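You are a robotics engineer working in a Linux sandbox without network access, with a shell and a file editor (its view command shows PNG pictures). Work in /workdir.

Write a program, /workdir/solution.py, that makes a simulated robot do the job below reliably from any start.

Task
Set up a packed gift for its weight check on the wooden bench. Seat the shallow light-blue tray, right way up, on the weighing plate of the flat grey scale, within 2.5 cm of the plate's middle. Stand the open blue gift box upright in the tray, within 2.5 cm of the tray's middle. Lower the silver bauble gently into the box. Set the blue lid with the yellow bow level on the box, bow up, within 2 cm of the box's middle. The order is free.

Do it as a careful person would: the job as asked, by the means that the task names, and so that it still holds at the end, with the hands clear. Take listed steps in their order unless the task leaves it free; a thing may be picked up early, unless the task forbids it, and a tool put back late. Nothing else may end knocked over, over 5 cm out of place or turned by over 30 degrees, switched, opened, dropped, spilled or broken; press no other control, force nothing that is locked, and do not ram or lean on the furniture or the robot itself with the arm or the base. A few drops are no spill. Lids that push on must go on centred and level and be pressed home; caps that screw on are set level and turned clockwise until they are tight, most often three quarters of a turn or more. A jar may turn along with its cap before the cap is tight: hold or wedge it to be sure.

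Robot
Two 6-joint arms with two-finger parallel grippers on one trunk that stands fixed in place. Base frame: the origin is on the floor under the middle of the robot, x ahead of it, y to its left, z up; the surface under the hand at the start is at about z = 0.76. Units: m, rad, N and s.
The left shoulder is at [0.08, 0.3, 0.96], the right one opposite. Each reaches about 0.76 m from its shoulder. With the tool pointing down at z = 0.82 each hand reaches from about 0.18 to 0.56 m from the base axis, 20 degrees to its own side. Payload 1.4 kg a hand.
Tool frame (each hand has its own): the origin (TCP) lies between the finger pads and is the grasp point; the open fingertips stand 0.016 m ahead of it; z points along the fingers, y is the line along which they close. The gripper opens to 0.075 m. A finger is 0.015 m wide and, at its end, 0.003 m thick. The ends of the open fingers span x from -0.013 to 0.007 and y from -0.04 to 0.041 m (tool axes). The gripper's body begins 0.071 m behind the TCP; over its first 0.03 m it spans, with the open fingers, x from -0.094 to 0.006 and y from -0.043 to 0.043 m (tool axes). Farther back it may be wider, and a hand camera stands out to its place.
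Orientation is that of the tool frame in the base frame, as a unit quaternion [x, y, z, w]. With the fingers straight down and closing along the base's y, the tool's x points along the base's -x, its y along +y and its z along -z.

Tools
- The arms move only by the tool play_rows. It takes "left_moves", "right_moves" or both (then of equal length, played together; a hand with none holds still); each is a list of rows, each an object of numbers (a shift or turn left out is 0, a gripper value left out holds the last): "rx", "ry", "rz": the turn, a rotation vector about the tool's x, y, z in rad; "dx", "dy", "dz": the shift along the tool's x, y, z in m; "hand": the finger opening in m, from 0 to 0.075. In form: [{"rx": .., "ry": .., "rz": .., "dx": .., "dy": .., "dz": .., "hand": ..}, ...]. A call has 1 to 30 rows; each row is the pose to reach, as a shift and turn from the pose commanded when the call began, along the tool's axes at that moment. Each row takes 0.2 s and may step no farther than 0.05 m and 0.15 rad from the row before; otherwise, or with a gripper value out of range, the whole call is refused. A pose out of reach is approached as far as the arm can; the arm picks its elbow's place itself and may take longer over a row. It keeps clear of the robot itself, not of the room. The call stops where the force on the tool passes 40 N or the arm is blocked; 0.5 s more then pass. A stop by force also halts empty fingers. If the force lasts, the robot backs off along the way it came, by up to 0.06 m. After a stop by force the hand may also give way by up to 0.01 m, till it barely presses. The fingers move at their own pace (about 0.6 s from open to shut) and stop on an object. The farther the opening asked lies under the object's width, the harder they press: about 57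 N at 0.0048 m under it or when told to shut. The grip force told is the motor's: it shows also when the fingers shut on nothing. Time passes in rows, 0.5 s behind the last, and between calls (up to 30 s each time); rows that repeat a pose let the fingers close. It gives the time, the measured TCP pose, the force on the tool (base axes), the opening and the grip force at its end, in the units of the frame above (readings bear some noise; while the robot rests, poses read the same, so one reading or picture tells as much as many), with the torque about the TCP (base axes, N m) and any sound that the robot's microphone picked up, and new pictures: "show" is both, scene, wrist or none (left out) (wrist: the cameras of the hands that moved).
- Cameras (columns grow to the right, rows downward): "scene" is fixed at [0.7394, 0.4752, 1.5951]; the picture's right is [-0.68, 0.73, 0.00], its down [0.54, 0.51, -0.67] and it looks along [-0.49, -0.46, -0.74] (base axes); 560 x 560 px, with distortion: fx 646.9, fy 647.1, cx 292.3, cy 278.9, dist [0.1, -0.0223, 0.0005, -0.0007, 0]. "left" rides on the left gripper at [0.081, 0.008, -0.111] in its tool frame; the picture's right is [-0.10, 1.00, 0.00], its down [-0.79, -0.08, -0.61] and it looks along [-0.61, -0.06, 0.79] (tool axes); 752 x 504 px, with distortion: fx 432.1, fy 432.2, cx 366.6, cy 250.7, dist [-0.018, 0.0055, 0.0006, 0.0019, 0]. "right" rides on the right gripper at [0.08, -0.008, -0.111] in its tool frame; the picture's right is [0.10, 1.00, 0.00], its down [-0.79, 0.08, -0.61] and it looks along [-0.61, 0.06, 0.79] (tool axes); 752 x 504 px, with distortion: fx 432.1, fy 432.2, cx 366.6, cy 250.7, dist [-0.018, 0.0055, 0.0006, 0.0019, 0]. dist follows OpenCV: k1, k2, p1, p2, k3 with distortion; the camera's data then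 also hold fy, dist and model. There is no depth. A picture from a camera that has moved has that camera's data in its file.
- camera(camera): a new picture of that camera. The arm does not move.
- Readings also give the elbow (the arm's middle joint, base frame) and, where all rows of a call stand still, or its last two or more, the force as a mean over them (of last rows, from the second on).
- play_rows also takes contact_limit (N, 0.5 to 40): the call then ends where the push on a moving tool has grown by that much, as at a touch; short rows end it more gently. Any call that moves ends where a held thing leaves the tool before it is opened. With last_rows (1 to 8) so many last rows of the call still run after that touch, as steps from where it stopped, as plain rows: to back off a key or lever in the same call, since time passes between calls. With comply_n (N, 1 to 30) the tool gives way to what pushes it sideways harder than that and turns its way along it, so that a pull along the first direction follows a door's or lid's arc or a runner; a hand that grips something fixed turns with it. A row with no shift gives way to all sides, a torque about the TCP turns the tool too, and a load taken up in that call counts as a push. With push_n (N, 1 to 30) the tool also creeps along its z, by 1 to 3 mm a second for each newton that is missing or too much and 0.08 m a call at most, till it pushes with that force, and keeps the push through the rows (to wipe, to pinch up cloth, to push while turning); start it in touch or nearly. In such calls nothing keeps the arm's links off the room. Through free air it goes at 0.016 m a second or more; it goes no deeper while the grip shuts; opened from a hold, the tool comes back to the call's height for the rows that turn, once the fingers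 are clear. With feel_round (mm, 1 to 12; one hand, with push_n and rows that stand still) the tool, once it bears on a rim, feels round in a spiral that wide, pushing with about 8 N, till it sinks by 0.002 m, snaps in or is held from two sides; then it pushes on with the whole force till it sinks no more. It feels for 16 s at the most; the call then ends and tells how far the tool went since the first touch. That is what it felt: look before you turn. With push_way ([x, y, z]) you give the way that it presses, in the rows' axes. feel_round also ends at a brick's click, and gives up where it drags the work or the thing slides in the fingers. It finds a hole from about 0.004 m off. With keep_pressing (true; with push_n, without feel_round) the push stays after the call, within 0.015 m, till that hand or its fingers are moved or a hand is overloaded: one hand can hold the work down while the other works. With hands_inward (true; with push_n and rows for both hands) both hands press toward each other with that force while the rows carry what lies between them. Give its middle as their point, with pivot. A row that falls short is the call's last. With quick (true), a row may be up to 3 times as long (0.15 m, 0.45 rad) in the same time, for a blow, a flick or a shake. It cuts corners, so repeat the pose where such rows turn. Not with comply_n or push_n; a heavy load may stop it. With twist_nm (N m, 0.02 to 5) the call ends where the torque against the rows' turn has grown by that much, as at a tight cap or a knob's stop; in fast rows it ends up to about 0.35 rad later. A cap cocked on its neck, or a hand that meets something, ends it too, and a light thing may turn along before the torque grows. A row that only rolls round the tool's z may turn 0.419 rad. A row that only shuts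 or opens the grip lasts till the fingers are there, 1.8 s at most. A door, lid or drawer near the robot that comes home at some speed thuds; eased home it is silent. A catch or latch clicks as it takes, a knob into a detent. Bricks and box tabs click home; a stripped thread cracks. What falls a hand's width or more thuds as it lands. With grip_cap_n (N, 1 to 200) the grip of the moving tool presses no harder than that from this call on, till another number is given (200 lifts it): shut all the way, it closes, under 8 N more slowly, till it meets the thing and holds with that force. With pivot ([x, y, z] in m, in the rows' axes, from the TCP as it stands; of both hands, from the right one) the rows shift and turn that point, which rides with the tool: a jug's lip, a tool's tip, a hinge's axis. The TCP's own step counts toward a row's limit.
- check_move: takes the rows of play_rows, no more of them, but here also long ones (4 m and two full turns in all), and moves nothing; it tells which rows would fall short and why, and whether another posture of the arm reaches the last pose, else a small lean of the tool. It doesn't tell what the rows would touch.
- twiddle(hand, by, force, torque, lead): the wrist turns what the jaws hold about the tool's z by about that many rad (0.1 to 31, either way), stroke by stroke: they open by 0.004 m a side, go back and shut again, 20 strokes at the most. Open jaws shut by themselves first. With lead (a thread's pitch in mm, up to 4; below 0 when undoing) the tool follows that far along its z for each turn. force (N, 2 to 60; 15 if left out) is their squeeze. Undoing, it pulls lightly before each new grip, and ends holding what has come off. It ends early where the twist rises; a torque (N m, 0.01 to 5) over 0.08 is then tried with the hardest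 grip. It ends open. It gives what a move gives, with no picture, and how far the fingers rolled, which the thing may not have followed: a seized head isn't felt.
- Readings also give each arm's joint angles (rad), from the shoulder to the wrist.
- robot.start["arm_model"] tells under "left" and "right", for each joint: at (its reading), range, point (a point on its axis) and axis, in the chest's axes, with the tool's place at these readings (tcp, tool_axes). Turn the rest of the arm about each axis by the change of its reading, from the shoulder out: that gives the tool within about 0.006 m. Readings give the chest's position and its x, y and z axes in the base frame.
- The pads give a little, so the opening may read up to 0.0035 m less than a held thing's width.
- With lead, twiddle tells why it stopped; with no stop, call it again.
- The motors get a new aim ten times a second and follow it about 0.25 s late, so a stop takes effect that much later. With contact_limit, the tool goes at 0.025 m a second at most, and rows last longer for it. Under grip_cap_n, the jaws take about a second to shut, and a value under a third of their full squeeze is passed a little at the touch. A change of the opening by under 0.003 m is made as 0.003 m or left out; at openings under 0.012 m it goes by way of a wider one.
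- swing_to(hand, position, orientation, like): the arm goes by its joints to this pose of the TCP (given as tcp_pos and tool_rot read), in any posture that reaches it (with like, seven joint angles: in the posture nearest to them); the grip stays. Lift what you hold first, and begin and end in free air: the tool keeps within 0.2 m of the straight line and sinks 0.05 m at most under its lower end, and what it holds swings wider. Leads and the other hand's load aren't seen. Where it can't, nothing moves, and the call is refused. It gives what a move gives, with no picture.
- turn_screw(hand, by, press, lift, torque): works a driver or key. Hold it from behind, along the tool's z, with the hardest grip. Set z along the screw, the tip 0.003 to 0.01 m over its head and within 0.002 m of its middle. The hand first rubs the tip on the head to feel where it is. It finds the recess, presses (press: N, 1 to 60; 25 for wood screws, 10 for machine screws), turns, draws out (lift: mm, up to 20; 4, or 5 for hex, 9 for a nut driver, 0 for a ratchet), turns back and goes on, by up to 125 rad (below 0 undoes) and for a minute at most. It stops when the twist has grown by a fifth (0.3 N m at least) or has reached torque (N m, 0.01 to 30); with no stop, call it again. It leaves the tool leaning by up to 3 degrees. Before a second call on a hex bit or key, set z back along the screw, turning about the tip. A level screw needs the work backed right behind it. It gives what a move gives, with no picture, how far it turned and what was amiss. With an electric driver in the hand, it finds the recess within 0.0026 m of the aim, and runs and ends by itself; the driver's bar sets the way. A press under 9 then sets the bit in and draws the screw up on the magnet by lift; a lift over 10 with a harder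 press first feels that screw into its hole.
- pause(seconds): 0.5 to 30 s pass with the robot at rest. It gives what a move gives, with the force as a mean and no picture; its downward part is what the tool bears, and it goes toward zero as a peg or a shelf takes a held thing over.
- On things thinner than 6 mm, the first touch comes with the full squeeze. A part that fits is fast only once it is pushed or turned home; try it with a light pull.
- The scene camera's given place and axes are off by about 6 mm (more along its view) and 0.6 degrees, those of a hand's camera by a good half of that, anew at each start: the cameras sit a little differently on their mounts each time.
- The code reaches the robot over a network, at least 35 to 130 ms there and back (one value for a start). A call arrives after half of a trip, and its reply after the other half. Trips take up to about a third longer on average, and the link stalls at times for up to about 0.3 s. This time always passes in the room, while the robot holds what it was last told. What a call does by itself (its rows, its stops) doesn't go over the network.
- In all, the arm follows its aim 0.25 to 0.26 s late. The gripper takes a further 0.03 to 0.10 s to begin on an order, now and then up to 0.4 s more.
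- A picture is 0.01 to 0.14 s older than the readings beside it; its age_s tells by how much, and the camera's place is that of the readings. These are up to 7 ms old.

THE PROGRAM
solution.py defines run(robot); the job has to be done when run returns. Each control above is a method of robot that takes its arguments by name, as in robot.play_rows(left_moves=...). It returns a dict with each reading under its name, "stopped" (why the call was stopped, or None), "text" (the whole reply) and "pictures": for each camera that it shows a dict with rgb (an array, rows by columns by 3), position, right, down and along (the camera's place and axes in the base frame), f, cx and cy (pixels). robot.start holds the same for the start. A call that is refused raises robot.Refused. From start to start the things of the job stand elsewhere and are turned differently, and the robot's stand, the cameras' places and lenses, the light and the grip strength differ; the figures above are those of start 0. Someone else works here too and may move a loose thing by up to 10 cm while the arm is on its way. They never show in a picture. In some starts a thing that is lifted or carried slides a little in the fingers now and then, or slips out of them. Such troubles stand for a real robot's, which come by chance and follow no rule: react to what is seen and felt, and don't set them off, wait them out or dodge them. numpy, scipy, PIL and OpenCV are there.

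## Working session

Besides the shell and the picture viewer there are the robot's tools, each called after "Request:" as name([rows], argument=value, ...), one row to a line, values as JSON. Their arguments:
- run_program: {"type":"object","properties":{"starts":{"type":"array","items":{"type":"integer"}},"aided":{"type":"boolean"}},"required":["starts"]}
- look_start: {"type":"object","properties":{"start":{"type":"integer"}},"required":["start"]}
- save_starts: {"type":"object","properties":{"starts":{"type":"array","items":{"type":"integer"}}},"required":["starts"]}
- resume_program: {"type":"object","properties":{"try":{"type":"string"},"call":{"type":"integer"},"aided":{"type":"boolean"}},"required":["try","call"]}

Start 0 reads:
time_s: 0.0
left_tcp_pos: [0.3976, 0.2999, 0.8854]
left_tool_rot: [0.004, 1.0, 0.003, 0.002]
left_force: [-0.2, -0.1, 0.9]
left_wrist_torque: [-0.02, -0.02, 0.03]
left_finger_gap: 0.075
left_grip_force: 0.1
left_joint angles: [0.005, 0.466, 0.0, 1.627, 1.045, 1.578, -0.003]
left_elbow: [0.199, 0.299, 1.196]
right_tcp_pos: [0.398, -0.3, 0.8846]
right_tool_rot: [-0.004, 1.0, -0.003, 0.002]
right_force: [0.4, -0.3, -0.4]
right_wrist_torque: [-0.01, -0.02, -0.04]
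right_finger_gap: 0.075
right_grip_force: 0.0
right_joint angles: [0.003, 0.468, 0.0, 1.628, 1.042, 1.576, -0.005]
right_elbow: [0.199, -0.2989, 1.1959]
chest position: [0.0, -0.0001, 0.9601]
chest axes: [[1.0, 0.0, 0.0], [0.0, 1.0, 0.0], [0.0, 0.0, 1.0]]
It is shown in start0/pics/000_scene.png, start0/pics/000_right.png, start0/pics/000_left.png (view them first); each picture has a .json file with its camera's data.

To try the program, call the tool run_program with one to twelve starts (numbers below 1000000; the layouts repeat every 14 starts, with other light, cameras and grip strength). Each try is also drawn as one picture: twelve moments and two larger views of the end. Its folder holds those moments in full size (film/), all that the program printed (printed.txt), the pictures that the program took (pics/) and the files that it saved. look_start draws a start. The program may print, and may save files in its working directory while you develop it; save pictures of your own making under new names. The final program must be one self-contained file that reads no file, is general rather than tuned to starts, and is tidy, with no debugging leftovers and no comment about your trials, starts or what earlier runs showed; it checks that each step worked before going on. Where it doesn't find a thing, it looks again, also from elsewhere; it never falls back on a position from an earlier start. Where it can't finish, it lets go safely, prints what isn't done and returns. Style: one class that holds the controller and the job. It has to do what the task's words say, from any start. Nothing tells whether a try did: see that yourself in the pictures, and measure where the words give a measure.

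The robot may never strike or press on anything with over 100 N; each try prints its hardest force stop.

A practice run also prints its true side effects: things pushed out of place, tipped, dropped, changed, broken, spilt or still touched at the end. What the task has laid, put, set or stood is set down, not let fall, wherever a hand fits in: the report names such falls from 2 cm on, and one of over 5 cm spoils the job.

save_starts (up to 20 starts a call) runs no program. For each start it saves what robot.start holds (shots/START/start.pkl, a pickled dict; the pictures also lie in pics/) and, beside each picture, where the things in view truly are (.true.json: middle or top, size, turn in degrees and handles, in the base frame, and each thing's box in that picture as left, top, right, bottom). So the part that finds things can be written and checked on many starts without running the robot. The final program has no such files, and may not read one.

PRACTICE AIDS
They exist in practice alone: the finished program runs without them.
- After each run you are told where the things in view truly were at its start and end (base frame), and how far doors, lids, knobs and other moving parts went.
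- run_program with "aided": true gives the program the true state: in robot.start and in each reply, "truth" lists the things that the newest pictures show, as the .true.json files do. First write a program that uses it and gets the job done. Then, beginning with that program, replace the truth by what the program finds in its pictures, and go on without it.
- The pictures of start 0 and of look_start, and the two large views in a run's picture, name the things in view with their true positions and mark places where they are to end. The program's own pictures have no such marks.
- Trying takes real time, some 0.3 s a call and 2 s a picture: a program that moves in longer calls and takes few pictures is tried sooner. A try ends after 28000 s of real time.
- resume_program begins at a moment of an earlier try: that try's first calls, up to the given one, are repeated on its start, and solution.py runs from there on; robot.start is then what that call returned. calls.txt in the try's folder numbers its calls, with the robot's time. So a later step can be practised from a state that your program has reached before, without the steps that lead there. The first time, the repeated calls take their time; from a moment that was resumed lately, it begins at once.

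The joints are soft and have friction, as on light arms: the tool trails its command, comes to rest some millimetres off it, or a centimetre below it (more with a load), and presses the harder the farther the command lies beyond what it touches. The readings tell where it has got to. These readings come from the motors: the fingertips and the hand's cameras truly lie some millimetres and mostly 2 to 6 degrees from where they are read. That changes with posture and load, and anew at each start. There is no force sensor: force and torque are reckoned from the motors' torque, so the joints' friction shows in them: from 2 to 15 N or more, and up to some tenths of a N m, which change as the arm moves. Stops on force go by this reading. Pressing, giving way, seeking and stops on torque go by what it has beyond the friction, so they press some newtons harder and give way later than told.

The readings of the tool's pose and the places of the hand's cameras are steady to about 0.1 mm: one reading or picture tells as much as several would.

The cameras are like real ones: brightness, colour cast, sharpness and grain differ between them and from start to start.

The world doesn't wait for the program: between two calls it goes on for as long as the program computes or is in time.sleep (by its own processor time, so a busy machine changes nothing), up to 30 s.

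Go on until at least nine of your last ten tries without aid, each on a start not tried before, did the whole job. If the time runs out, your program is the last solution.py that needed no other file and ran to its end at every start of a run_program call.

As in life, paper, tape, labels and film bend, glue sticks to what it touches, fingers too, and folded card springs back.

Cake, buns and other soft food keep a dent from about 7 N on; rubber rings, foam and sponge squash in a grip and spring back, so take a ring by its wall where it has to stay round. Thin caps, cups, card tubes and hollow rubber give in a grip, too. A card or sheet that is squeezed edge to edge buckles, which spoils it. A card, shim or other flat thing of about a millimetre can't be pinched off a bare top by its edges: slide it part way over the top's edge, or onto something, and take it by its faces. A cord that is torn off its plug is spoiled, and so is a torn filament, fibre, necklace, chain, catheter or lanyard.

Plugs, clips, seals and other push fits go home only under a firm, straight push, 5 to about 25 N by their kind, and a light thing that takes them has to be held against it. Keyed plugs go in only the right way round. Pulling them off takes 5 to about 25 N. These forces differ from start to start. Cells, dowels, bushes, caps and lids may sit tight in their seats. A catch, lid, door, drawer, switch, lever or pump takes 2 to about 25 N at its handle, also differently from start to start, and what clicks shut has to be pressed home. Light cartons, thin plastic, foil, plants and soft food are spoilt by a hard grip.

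```bash
cd /workdir; ls -laR . | head -50; cat start0/pics/*.json; nproc; free -g; python3 -c "import cv2, scipy, numpy, sys; print(cv2.__version__, scipy.__version__, numpy.__version__, sys.version)"; pip list 2>/dev/null
```

```text
.:
total 16
drwxr-xr-x  4 agent agent 4096 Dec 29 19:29 .
drwxr-xr-x 22 root  root  4096 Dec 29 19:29 ..
drwxr-xr-x  2 agent agent 4096 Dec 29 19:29 pics
drwxr-xr-x  3 agent agent 4096 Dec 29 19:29 start0

./pics:
total 8
drwxr-xr-x 2 agent agent 4096 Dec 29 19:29 .
drwxr-xr-x 4 agent agent 4096 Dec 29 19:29 ..

./start0:
total 12
drwxr-xr-x 3 agent agent 4096 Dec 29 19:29 .
drwxr-xr-x 4 agent agent 4096 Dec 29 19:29 ..
drwxr-xr-x 2 agent agent 4096 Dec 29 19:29 pics

./start0/pics:
total 1404
drwxr-xr-x 2 agent agent   4096 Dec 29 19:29 .
drwxr-xr-x 3 agent agent   4096 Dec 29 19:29 ..
-rw-r--r-- 1 agent agent    274 Jan  1  1970 000_left.json
-rw-r--r-- 1 agent agent 477584 Jan  1  1970 000_left.png
-rw-r--r-- 1 agent agent    275 Jan  1  1970 000_right.json
-rw-r--r-- 1 agent agent 459637 Jan  1  1970 000_right.png
-rw-r--r-- 1 agent agent    272 Jan  1  1970 000_scene.json
-rw-r--r-- 1 agent agent 475094 Jan  1  1970 000_scene.png
{"position": [0.3159, 0.3078, 0.9956], "right": [0.1051, 0.9944, 0.0083], "down": [0.7838, -0.088, 0.6147], "along": [0.612, -0.0582, -0.7887], "f": 432.1, "cx": 366.6, "cy": 250.7, "fy": 432.2, "dist": [-0.018, 0.0055, 0.0006, 0.0019, 0], "model": "radial", "age_s": 0.031}{"position": [0.3173, -0.3083, 0.996], "right": [-0.1063, 0.9944, -0.006], "down": [0.7827, 0.0873, 0.6163], "along": [0.6133, 0.0608, -0.7875], "f": 432.1, "cx": 366.6, "cy": 250.7, "fy": 432.2, "dist": [-0.018, 0.0055, 0.0006, 0.0019, 0], "model": "radial", "age_s": 0.045}{"position": [0.7394, 0.4752, 1.5951], "right": [-0.683, 0.7304, 0.0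], "down": [0.544, 0.5087, -0.6673], "along": [-0.4874, -0.4558, -0.7448], "f": 646.9, "cx": 292.3, "cy": 278.9, "fy": 647.1, "dist": [0.1, -0.0223, 0.0005, -0.0007, 0], "model": "radial", "age_s": 0.098}2
               total        used        free      shared  buff/cache   available
Mem:               3           0           3           0           0           3
Swap:              0           0           0
4.12.0 1.16.1 2.3.5 3.13.15 (main, Aug  5 2026, 12:25:43) [GCC 15.3.0]
```

View /workdir/start0/pics/000_scene.png

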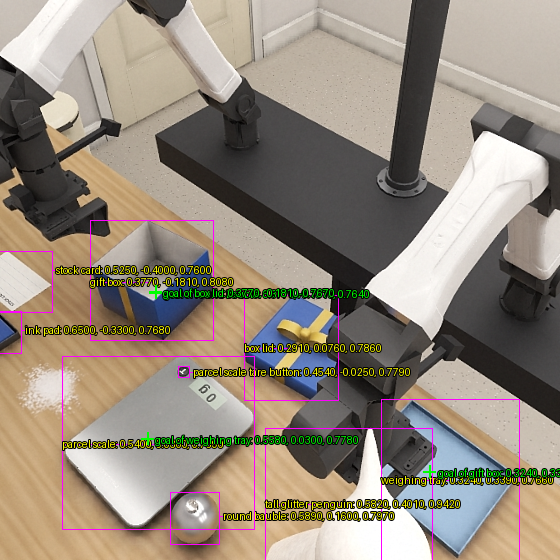

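View /workdir/start0/pics/000_left.png

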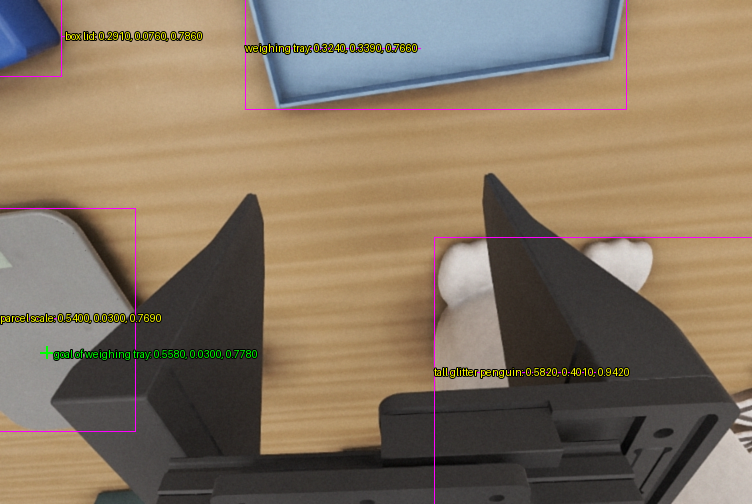

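View /workdir/start0/pics/000_right.png

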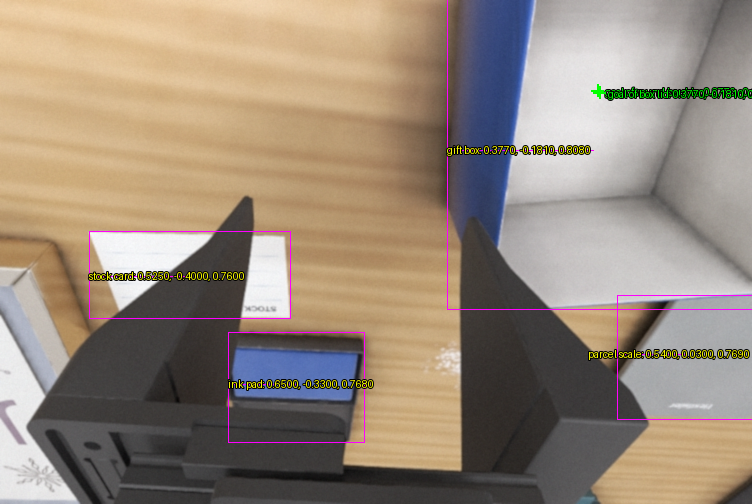

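Request:
save_starts(starts=[0,1,2,3,4,5,6,7,8,9,10,11,12,13,14,15,16,17,18,19])

```text
shots/0: start.pkl, pics/000_scene.true.json, pics/000_right.true.json, pics/000_left.true.json
shots/1: start.pkl, pics/000_scene.true.json, pics/000_right.true.json, pics/000_left.true.json
shots/2: start.pkl, pics/000_scene.true.json, pics/000_right.true.json, pics/000_left.true.json
shots/3: start.pkl, pics/000_scene.true.json, pics/000_right.true.json, pics/000_left.true.json
shots/4: start.pkl, pics/000_scene.true.json, pics/000_right.true.json, pics/000_left.true.json
shots/5: start.pkl, pics/000_scene.true.json, pics/000_right.true.json, pics/000_left.true.json
shots/6: start.pkl, pics/000_scene.true.json, pics/000_right.true.json, pics/000_left.true.json
shots/7: start.pkl, pics/000_scene.true.json, pics/000_right.true.json, pics/000_left.true.json
shots/8: start.pkl, pics/000_scene.true.json, pics/000_right.true.json, pics/000_left.true.json
shots/9: start.pkl, pics/000_scene.true.json, pics/000_right.true.json, pics/000_left.true.json
shots/10: start.pkl, pics/000_scene.true.json, pics/000_right.true.json, pics/000_left.true.json
shots/11: start.pkl, pics/000_scene.true.json, pics/000_right.true.json, pics/000_left.true.json
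shots/12: start.pkl, pics/000_scene.true.json, pics/000_right.true.json, pics/000_left.true.json
shots/13: start.pkl, pics/000_scene.true.json, pics/000_right.true.json, pics/000_left.true.json
shots/14: start.pkl, pics/000_scene.true.json, pics/000_right.true.json, pics/000_left.true.json
shots/15: start.pkl, pics/000_scene.true.json, pics/000_right.true.json, pics/000_left.true.json
shots/16: start.pkl, pics/000_scene.true.json, pics/000_right.true.json, pics/000_left.true.json
shots/17: start.pkl, pics/000_scene.true.json, pics/000_right.true.json, pics/000_left.true.json
shots/18: start.pkl, pics/000_scene.true.json, pics/000_right.true.json, pics/000_left.true.json
shots/19: start.pkl, pics/000_scene.true.json, pics/000_right.true.json, pics/000_left.true.json
```

```bash
cd /workdir; ls shots/0 shots/0/pics; cat shots/0/pics/000_scene.true.json; echo; cat shots/0/pics/000_left.true.json; python3 -c "
import pickle
s=pickle.load(open('shots/0/start.pkl','rb'))
for k,v in s.items():
    if k=='pictures':
        for c,p in v.items(): print(c,{a:(b if a!='rgb' else b.shape) for a,b in p.items()})
    else: print(k,v)
"
```

```text
shots/0:
pics
start.pkl

shots/0/pics:
000_left.json
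000_left.png
000_left.true.json
000_right.json
000_right.png
000_right.true.json
000_scene.json
000_scene.png
000_scene.true.json
{"time_s": 0.0, "things": [{"name": "weighing tray", "centre": [0.324, 0.339, 0.766], "size": [0.17, 0.14, 0.012], "yaw": -90.0, "tilt": 0, "foot_top_z": [0.76, 0.772], "box": [381, 399, 519, 560]}, {"name": "parcel scale pan", "top": [0.558, 0.03, 0.778], "size": [0.146, 0.14], "yaw": -90.0}, {"name": "gift box", "centre": [0.377, -0.181, 0.808], "size": [0.131, 0.131, 0.097], "yaw": -80.0, "tilt": 0, "foot_top_z": [0.76, 0.857], "box": [90, 220, 213, 340]}, {"name": "weighing tray floor", "top": [0.324, 0.339, 0.762], "size": [0.164, 0.134], "yaw": -90.0}, {"name": "round bauble", "centre": [0.589, 0.16, 0.797], "size": [0.06, 0.06, 0.075], "yaw": 177.0, "tilt": 0, "foot_top_z": [0.76, 0.835], "box": [170, 492, 219, 544]}, {"name": "gift box", "top": [0.377, -0.181, 0.764], "size": [0.124, 0.124], "yaw": -80.0}, {"name": "box lid", "centre": [0.291, 0.076, 0.786], "size": [0.139, 0.139, 0.052], "yaw": -81.0, "tilt": 0, "foot_top_z": [0.76, 0.812], "box": [244, 295, 338, 400]}, {"name": "stock card", "centre": [0.525, -0.4, 0.76], "size": [0.127, 0.076, 0.001], "yaw": -87.0, "tilt": 0, "foot_top_z": [0.76, 0.761], "box": [-2, 251, 52, 312]}, {"name": "tall glitter penguin", "centre": [0.582, 0.401, 0.942], "size": [0.242, 0.149, 0.364], "yaw": -98.0, "tilt": 0, "foot_top_z": [0.76, 1.124], "box": [265, 428, 432, 575]}, {"name": "ink pad", "centre": [0.65, -0.33, 0.768], "size": [0.11, 0.144, 0.016], "yaw": -90.0, "tilt": 0, "foot_top_z": [0.76, 0.776], "box": [-3, 311, 21, 353]}, {"name": "parcel scale tare button", "centre": [0.454, -0.025, 0.779], "handles": [[0.454, -0.025, 0.781]], "moves": "slides", "axis": [0.0, 0.0, -1.0], "now": -0.0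, "shut_open": [0.0, 0.002], "box": [178, 366, 189, 377]}, {"name": "parcel scale", "centre": [0.54, 0.03, 0.769], "size": [0.17, 0.22, 0.018], "yaw": -90.0, "tilt": 0, "foot_top_z": [0.76, 0.778], "box": [62, 356, 254, 529]}]}
{"time_s": 0.0, "things": [{"name": "weighing tray", "centre": [0.324, 0.339, 0.766], "size": [0.17, 0.14, 0.012], "yaw": -90.0, "tilt": 0, "foot_top_z": [0.76, 0.772], "box": [245, -9, 626, 109]}, {"name": "parcel scale pan", "top": [0.558, 0.03, 0.778], "size": [0.146, 0.14], "yaw": -90.0}, {"name": "gift box", "centre": [0.377, -0.181, 0.808], "size": [0.131, 0.131, 0.097], "yaw": -80.0, "tilt": 0, "foot_top_z": [0.76, 0.857]}, {"name": "weighing tray floor", "top": [0.324, 0.339, 0.762], "size": [0.164, 0.134], "yaw": -90.0}, {"name": "round bauble", "centre": [0.589, 0.16, 0.797], "size": [0.06, 0.06, 0.075], "yaw": 177.0, "tilt": 0, "foot_top_z": [0.76, 0.835]}, {"name": "gift box", "top": [0.377, -0.181, 0.764], "size": [0.124, 0.124], "yaw": -80.0}, {"name": "box lid", "centre": [0.291, 0.076, 0.786], "size": [0.139, 0.139, 0.052], "yaw": -81.0, "tilt": 0, "foot_top_z": [0.76, 0.812], "box": [-18, -7, 61, 76]}, {"name": "stock card", "centre": [0.525, -0.4, 0.76], "size": [0.127, 0.076, 0.001], "yaw": -87.0, "tilt": 0, "foot_top_z": [0.76, 0.761]}, {"name": "tall glitter penguin", "centre": [0.582, 0.401, 0.942], "size": [0.242, 0.149, 0.364], "yaw": -98.0, "tilt": 0, "foot_top_z": [0.76, 1.124], "box": [434, 237, 756, 512]}, {"name": "ink pad", "centre": [0.65, -0.33, 0.768], "size": [0.11, 0.144, 0.016], "yaw": -90.0, "tilt": 0, "foot_top_z": [0.76, 0.776]}, {"name": "parcel scale tare button", "centre": [0.454, -0.025, 0.779], "handles": [[0.454, -0.025, 0.781]], "moves": "slides", "axis": [0.0, 0.0, -1.0], "now": -0.0, "shut_open": [0.0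, 0.002]}, {"name": "parcel scale", "centre": [0.54, 0.03, 0.769], "size": [0.17, 0.22, 0.018], "yaw": -90.0, "tilt": 0, "foot_top_z": [0.76, 0.778], "box": [-19, 208, 135, 431]}]}stopped None
text time_s: 0.0
left_tcp_pos: [0.3976, 0.2999, 0.8854]
left_tool_rot: [0.004, 1.0, 0.003, 0.002]
left_force: [-0.2, -0.1, 0.9]
left_wrist_torque: [-0.02, -0.02, 0.03]
left_finger_gap: 0.075
left_grip_force: 0.1
left_joint angles: [0.005, 0.466, 0.0, 1.627, 1.045, 1.578, -0.003]
left_elbow: [0.199, 0.299, 1.196]
right_tcp_pos: [0.398, -0.3, 0.8846]
right_tool_rot: [-0.004, 1.0, -0.003, 0.002]
right_force: [0.4, -0.3, -0.4]
right_wrist_torque: [-0.01, -0.02, -0.04]
right_finger_gap: 0.075
right_grip_force: 0.0
right_joint angles: [0.003, 0.468, 0.0, 1.628, 1.042, 1.576, -0.005]
right_elbow: [0.199, -0.2989, 1.1959]
chest position: [0.0, -0.0001, 0.9601]
chest axes: [[1.0, 0.0, 0.0], [0.0, 1.0, 0.0], [0.0, 0.0, 1.0]]
time_s 0.0
left_tcp_pos [0.3976, 0.2999, 0.8854]
left_tool_rot [0.004, 1.0, 0.003, 0.002]
left_force [-0.2, -0.1, 0.9]
left_wrist_torque [-0.02, -0.02, 0.03]
left_finger_gap 0.075
left_grip_force 0.1
left_joint angles [0.005, 0.466, 0.0, 1.627, 1.045, 1.578, -0.003]
left_elbow [0.199, 0.299, 1.196]
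right_tcp_pos [0.398, -0.3, 0.8846]
right_tool_rot [-0.004, 1.0, -0.003, 0.002]
right_force [0.4, -0.3, -0.4]
right_wrist_torque [-0.01, -0.02, -0.04]
right_finger_gap 0.075
right_grip_force 0.0
right_joint angles [0.003, 0.468, 0.0, 1.628, 1.042, 1.576, -0.005]
right_elbow [0.199, -0.2989, 1.1959]
chest position [0.0, -0.0001, 0.9601]
chest axes [[1.0, 0.0, 0.0], [0.0, 1.0, 0.0], [0.0, 0.0, 1.0]]
scene {'position': array([0.7394, 0.4752, 1.5951]), 'right': array([-0.683 ,  0.7304,  0.    ]), 'down': array([ 0.544 ,  0.5087, -0.6673]), 'along': array([-0.4874, -0.4558, -0.7448]), 'f': 646.9, 'cx': 292.3, 'cy': 278.9, 'fy': 647.1, 'dist': array([ 0.1   , -0.0223,  0.0005, -0.0007,  0.    ]), 'model': 'radial', 'age_s': 0.098, 'rgb': (560, 560, 3)}
right {'position': array([ 0.3173, -0.3083,  0.996 ]), 'right': array([-0.1063,  0.9944, -0.006 ]), 'down': array([0.7827, 0.0873, 0.6163]), 'along': array([ 0.6133,  0.0608, -0.7875]), 'f': 432.1, 'cx': 366.6, 'cy': 250.7, 'fy': 432.2, 'dist': array([-0.018 ,  0.0055,  0.0006,  0.0019,  0.    ]), 'model': 'radial', 'age_s': 0.045, 'rgb': (504, 752, 3)}
left {'position': array([0.3159, 0.3078, 0.9956]), 'right': array([0.1051, 0.9944, 0.0083]), 'down': array([ 0.7838, -0.088 ,  0.6147]), 'along': array([ 0.612 , -0.0582, -0.7887]), 'f': 432.1, 'cx': 366.6, 'cy': 250.7, 'fy': 432.2, 'dist': array([-0.018 ,  0.0055,  0.0006,  0.0019,  0.    ]), 'model': 'radial', 'age_s': 0.031, 'rgb': (504, 752, 3)}
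arm_model {'left': {'at': [0.00436, 0.466, 0.0, 1.627, 1.0458, 1.5783, -0.00349], 'range': [[-2.58309, 3.01942], [-1.53589, 2.05949], [0.0, 0.0], [0.03491, 3.05433], [-1.53589, 1.53589], [0.03491, 3.10669], [-2.05949, 2.05949]], 'point': [[0.06, 0.3, -0.0409], [0.08, 0.2999, 0.0], [0.08, 0.2999, 0.0], [0.1986, 0.2994, 0.2359], [0.4409, 0.2983, 0.1657], [0.4806, 0.2981, 0.0918], [0.4412, 0.2986, 0.0564]], 'axis': [[0.0, 0.0, -1.0], [0.0044, 1.0, 0.0], [0.0, 0.0, 0.0], [0.0044, 1.0, 0.0], [0.0044, 1.0, 0.0], [1.0, -0.0044, 0.0029], [-0.003, -0.0075, 1.0]], 'slides': [False, False, False, False, False, False, False], 'tcp': [0.3976, 0.2999, -0.0747], 'tool_axes': [[-1.0, 0.008, -0.0029], [0.008, 0.9999, 0.0075], [0.003, 0.0075, -1.0]]}, 'right': {'at': [0.00349, 0.46722, 0.0, 1.62787, 1.04214, 1.57673, -0.00506], 'range': [[-2.58309, 3.01942], [-1.53589, 2.05949], [0.0, 0.0], [0.03491, 3.05433], [-1.53589, 1.53589], [0.03491, 3.10669], [-2.05949, 2.05949]], 'point': [[0.06, -0.3, -0.0409], [0.08, -0.2999, 0.0], [0.08, -0.2999, 0.0], [0.1989, -0.2995, 0.2357], [0.441, -0.2987, 0.165], [0.4809, -0.2985, 0.0912], [0.4415, -0.2989, 0.0557]], 'axis': [[0.0, 0.0, 1.0], [-0.0035, 1.0, 0.0], [0.0, 0.0, 0.0], [-0.0035, 1.0, 0.0], [-0.0035, 1.0, 0.0], [-1.0, -0.0035, -0.0044], [0.0044, -0.0059, -1.0]], 'slides': [False, False, False, False, False, False, False], 'tcp': [0.3981, -0.3, -0.0755], 'tool_axes': [[-1.0, -0.0085, -0.0044], [-0.0084, 0.9999, -0.0059], [0.0044, -0.0059, -1.0]]}}
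```

```bash
cd /workdir; mkdir -p tmp; python3 -c "
import pickle, numpy as np, cv2
ims=[]
for i in range(20):
    s=pickle.load(open(f'shots/{i}/start.pkl','rb'))
    im=s['pictures']['scene']['rgb'][:,:,::-1].copy()
    cv2.putText(im,str(i),(10,30),0,1,(0,0,255),2)
    ims.append(im)
for k in range(0,18,6):
    cv2.imwrite(f'tmp/scenes{k}.png',np.vstack([np.hstack(ims[k:k+3]),np.hstack(ims[k+3:k+6])]))
"
```

```text
(no output)
```

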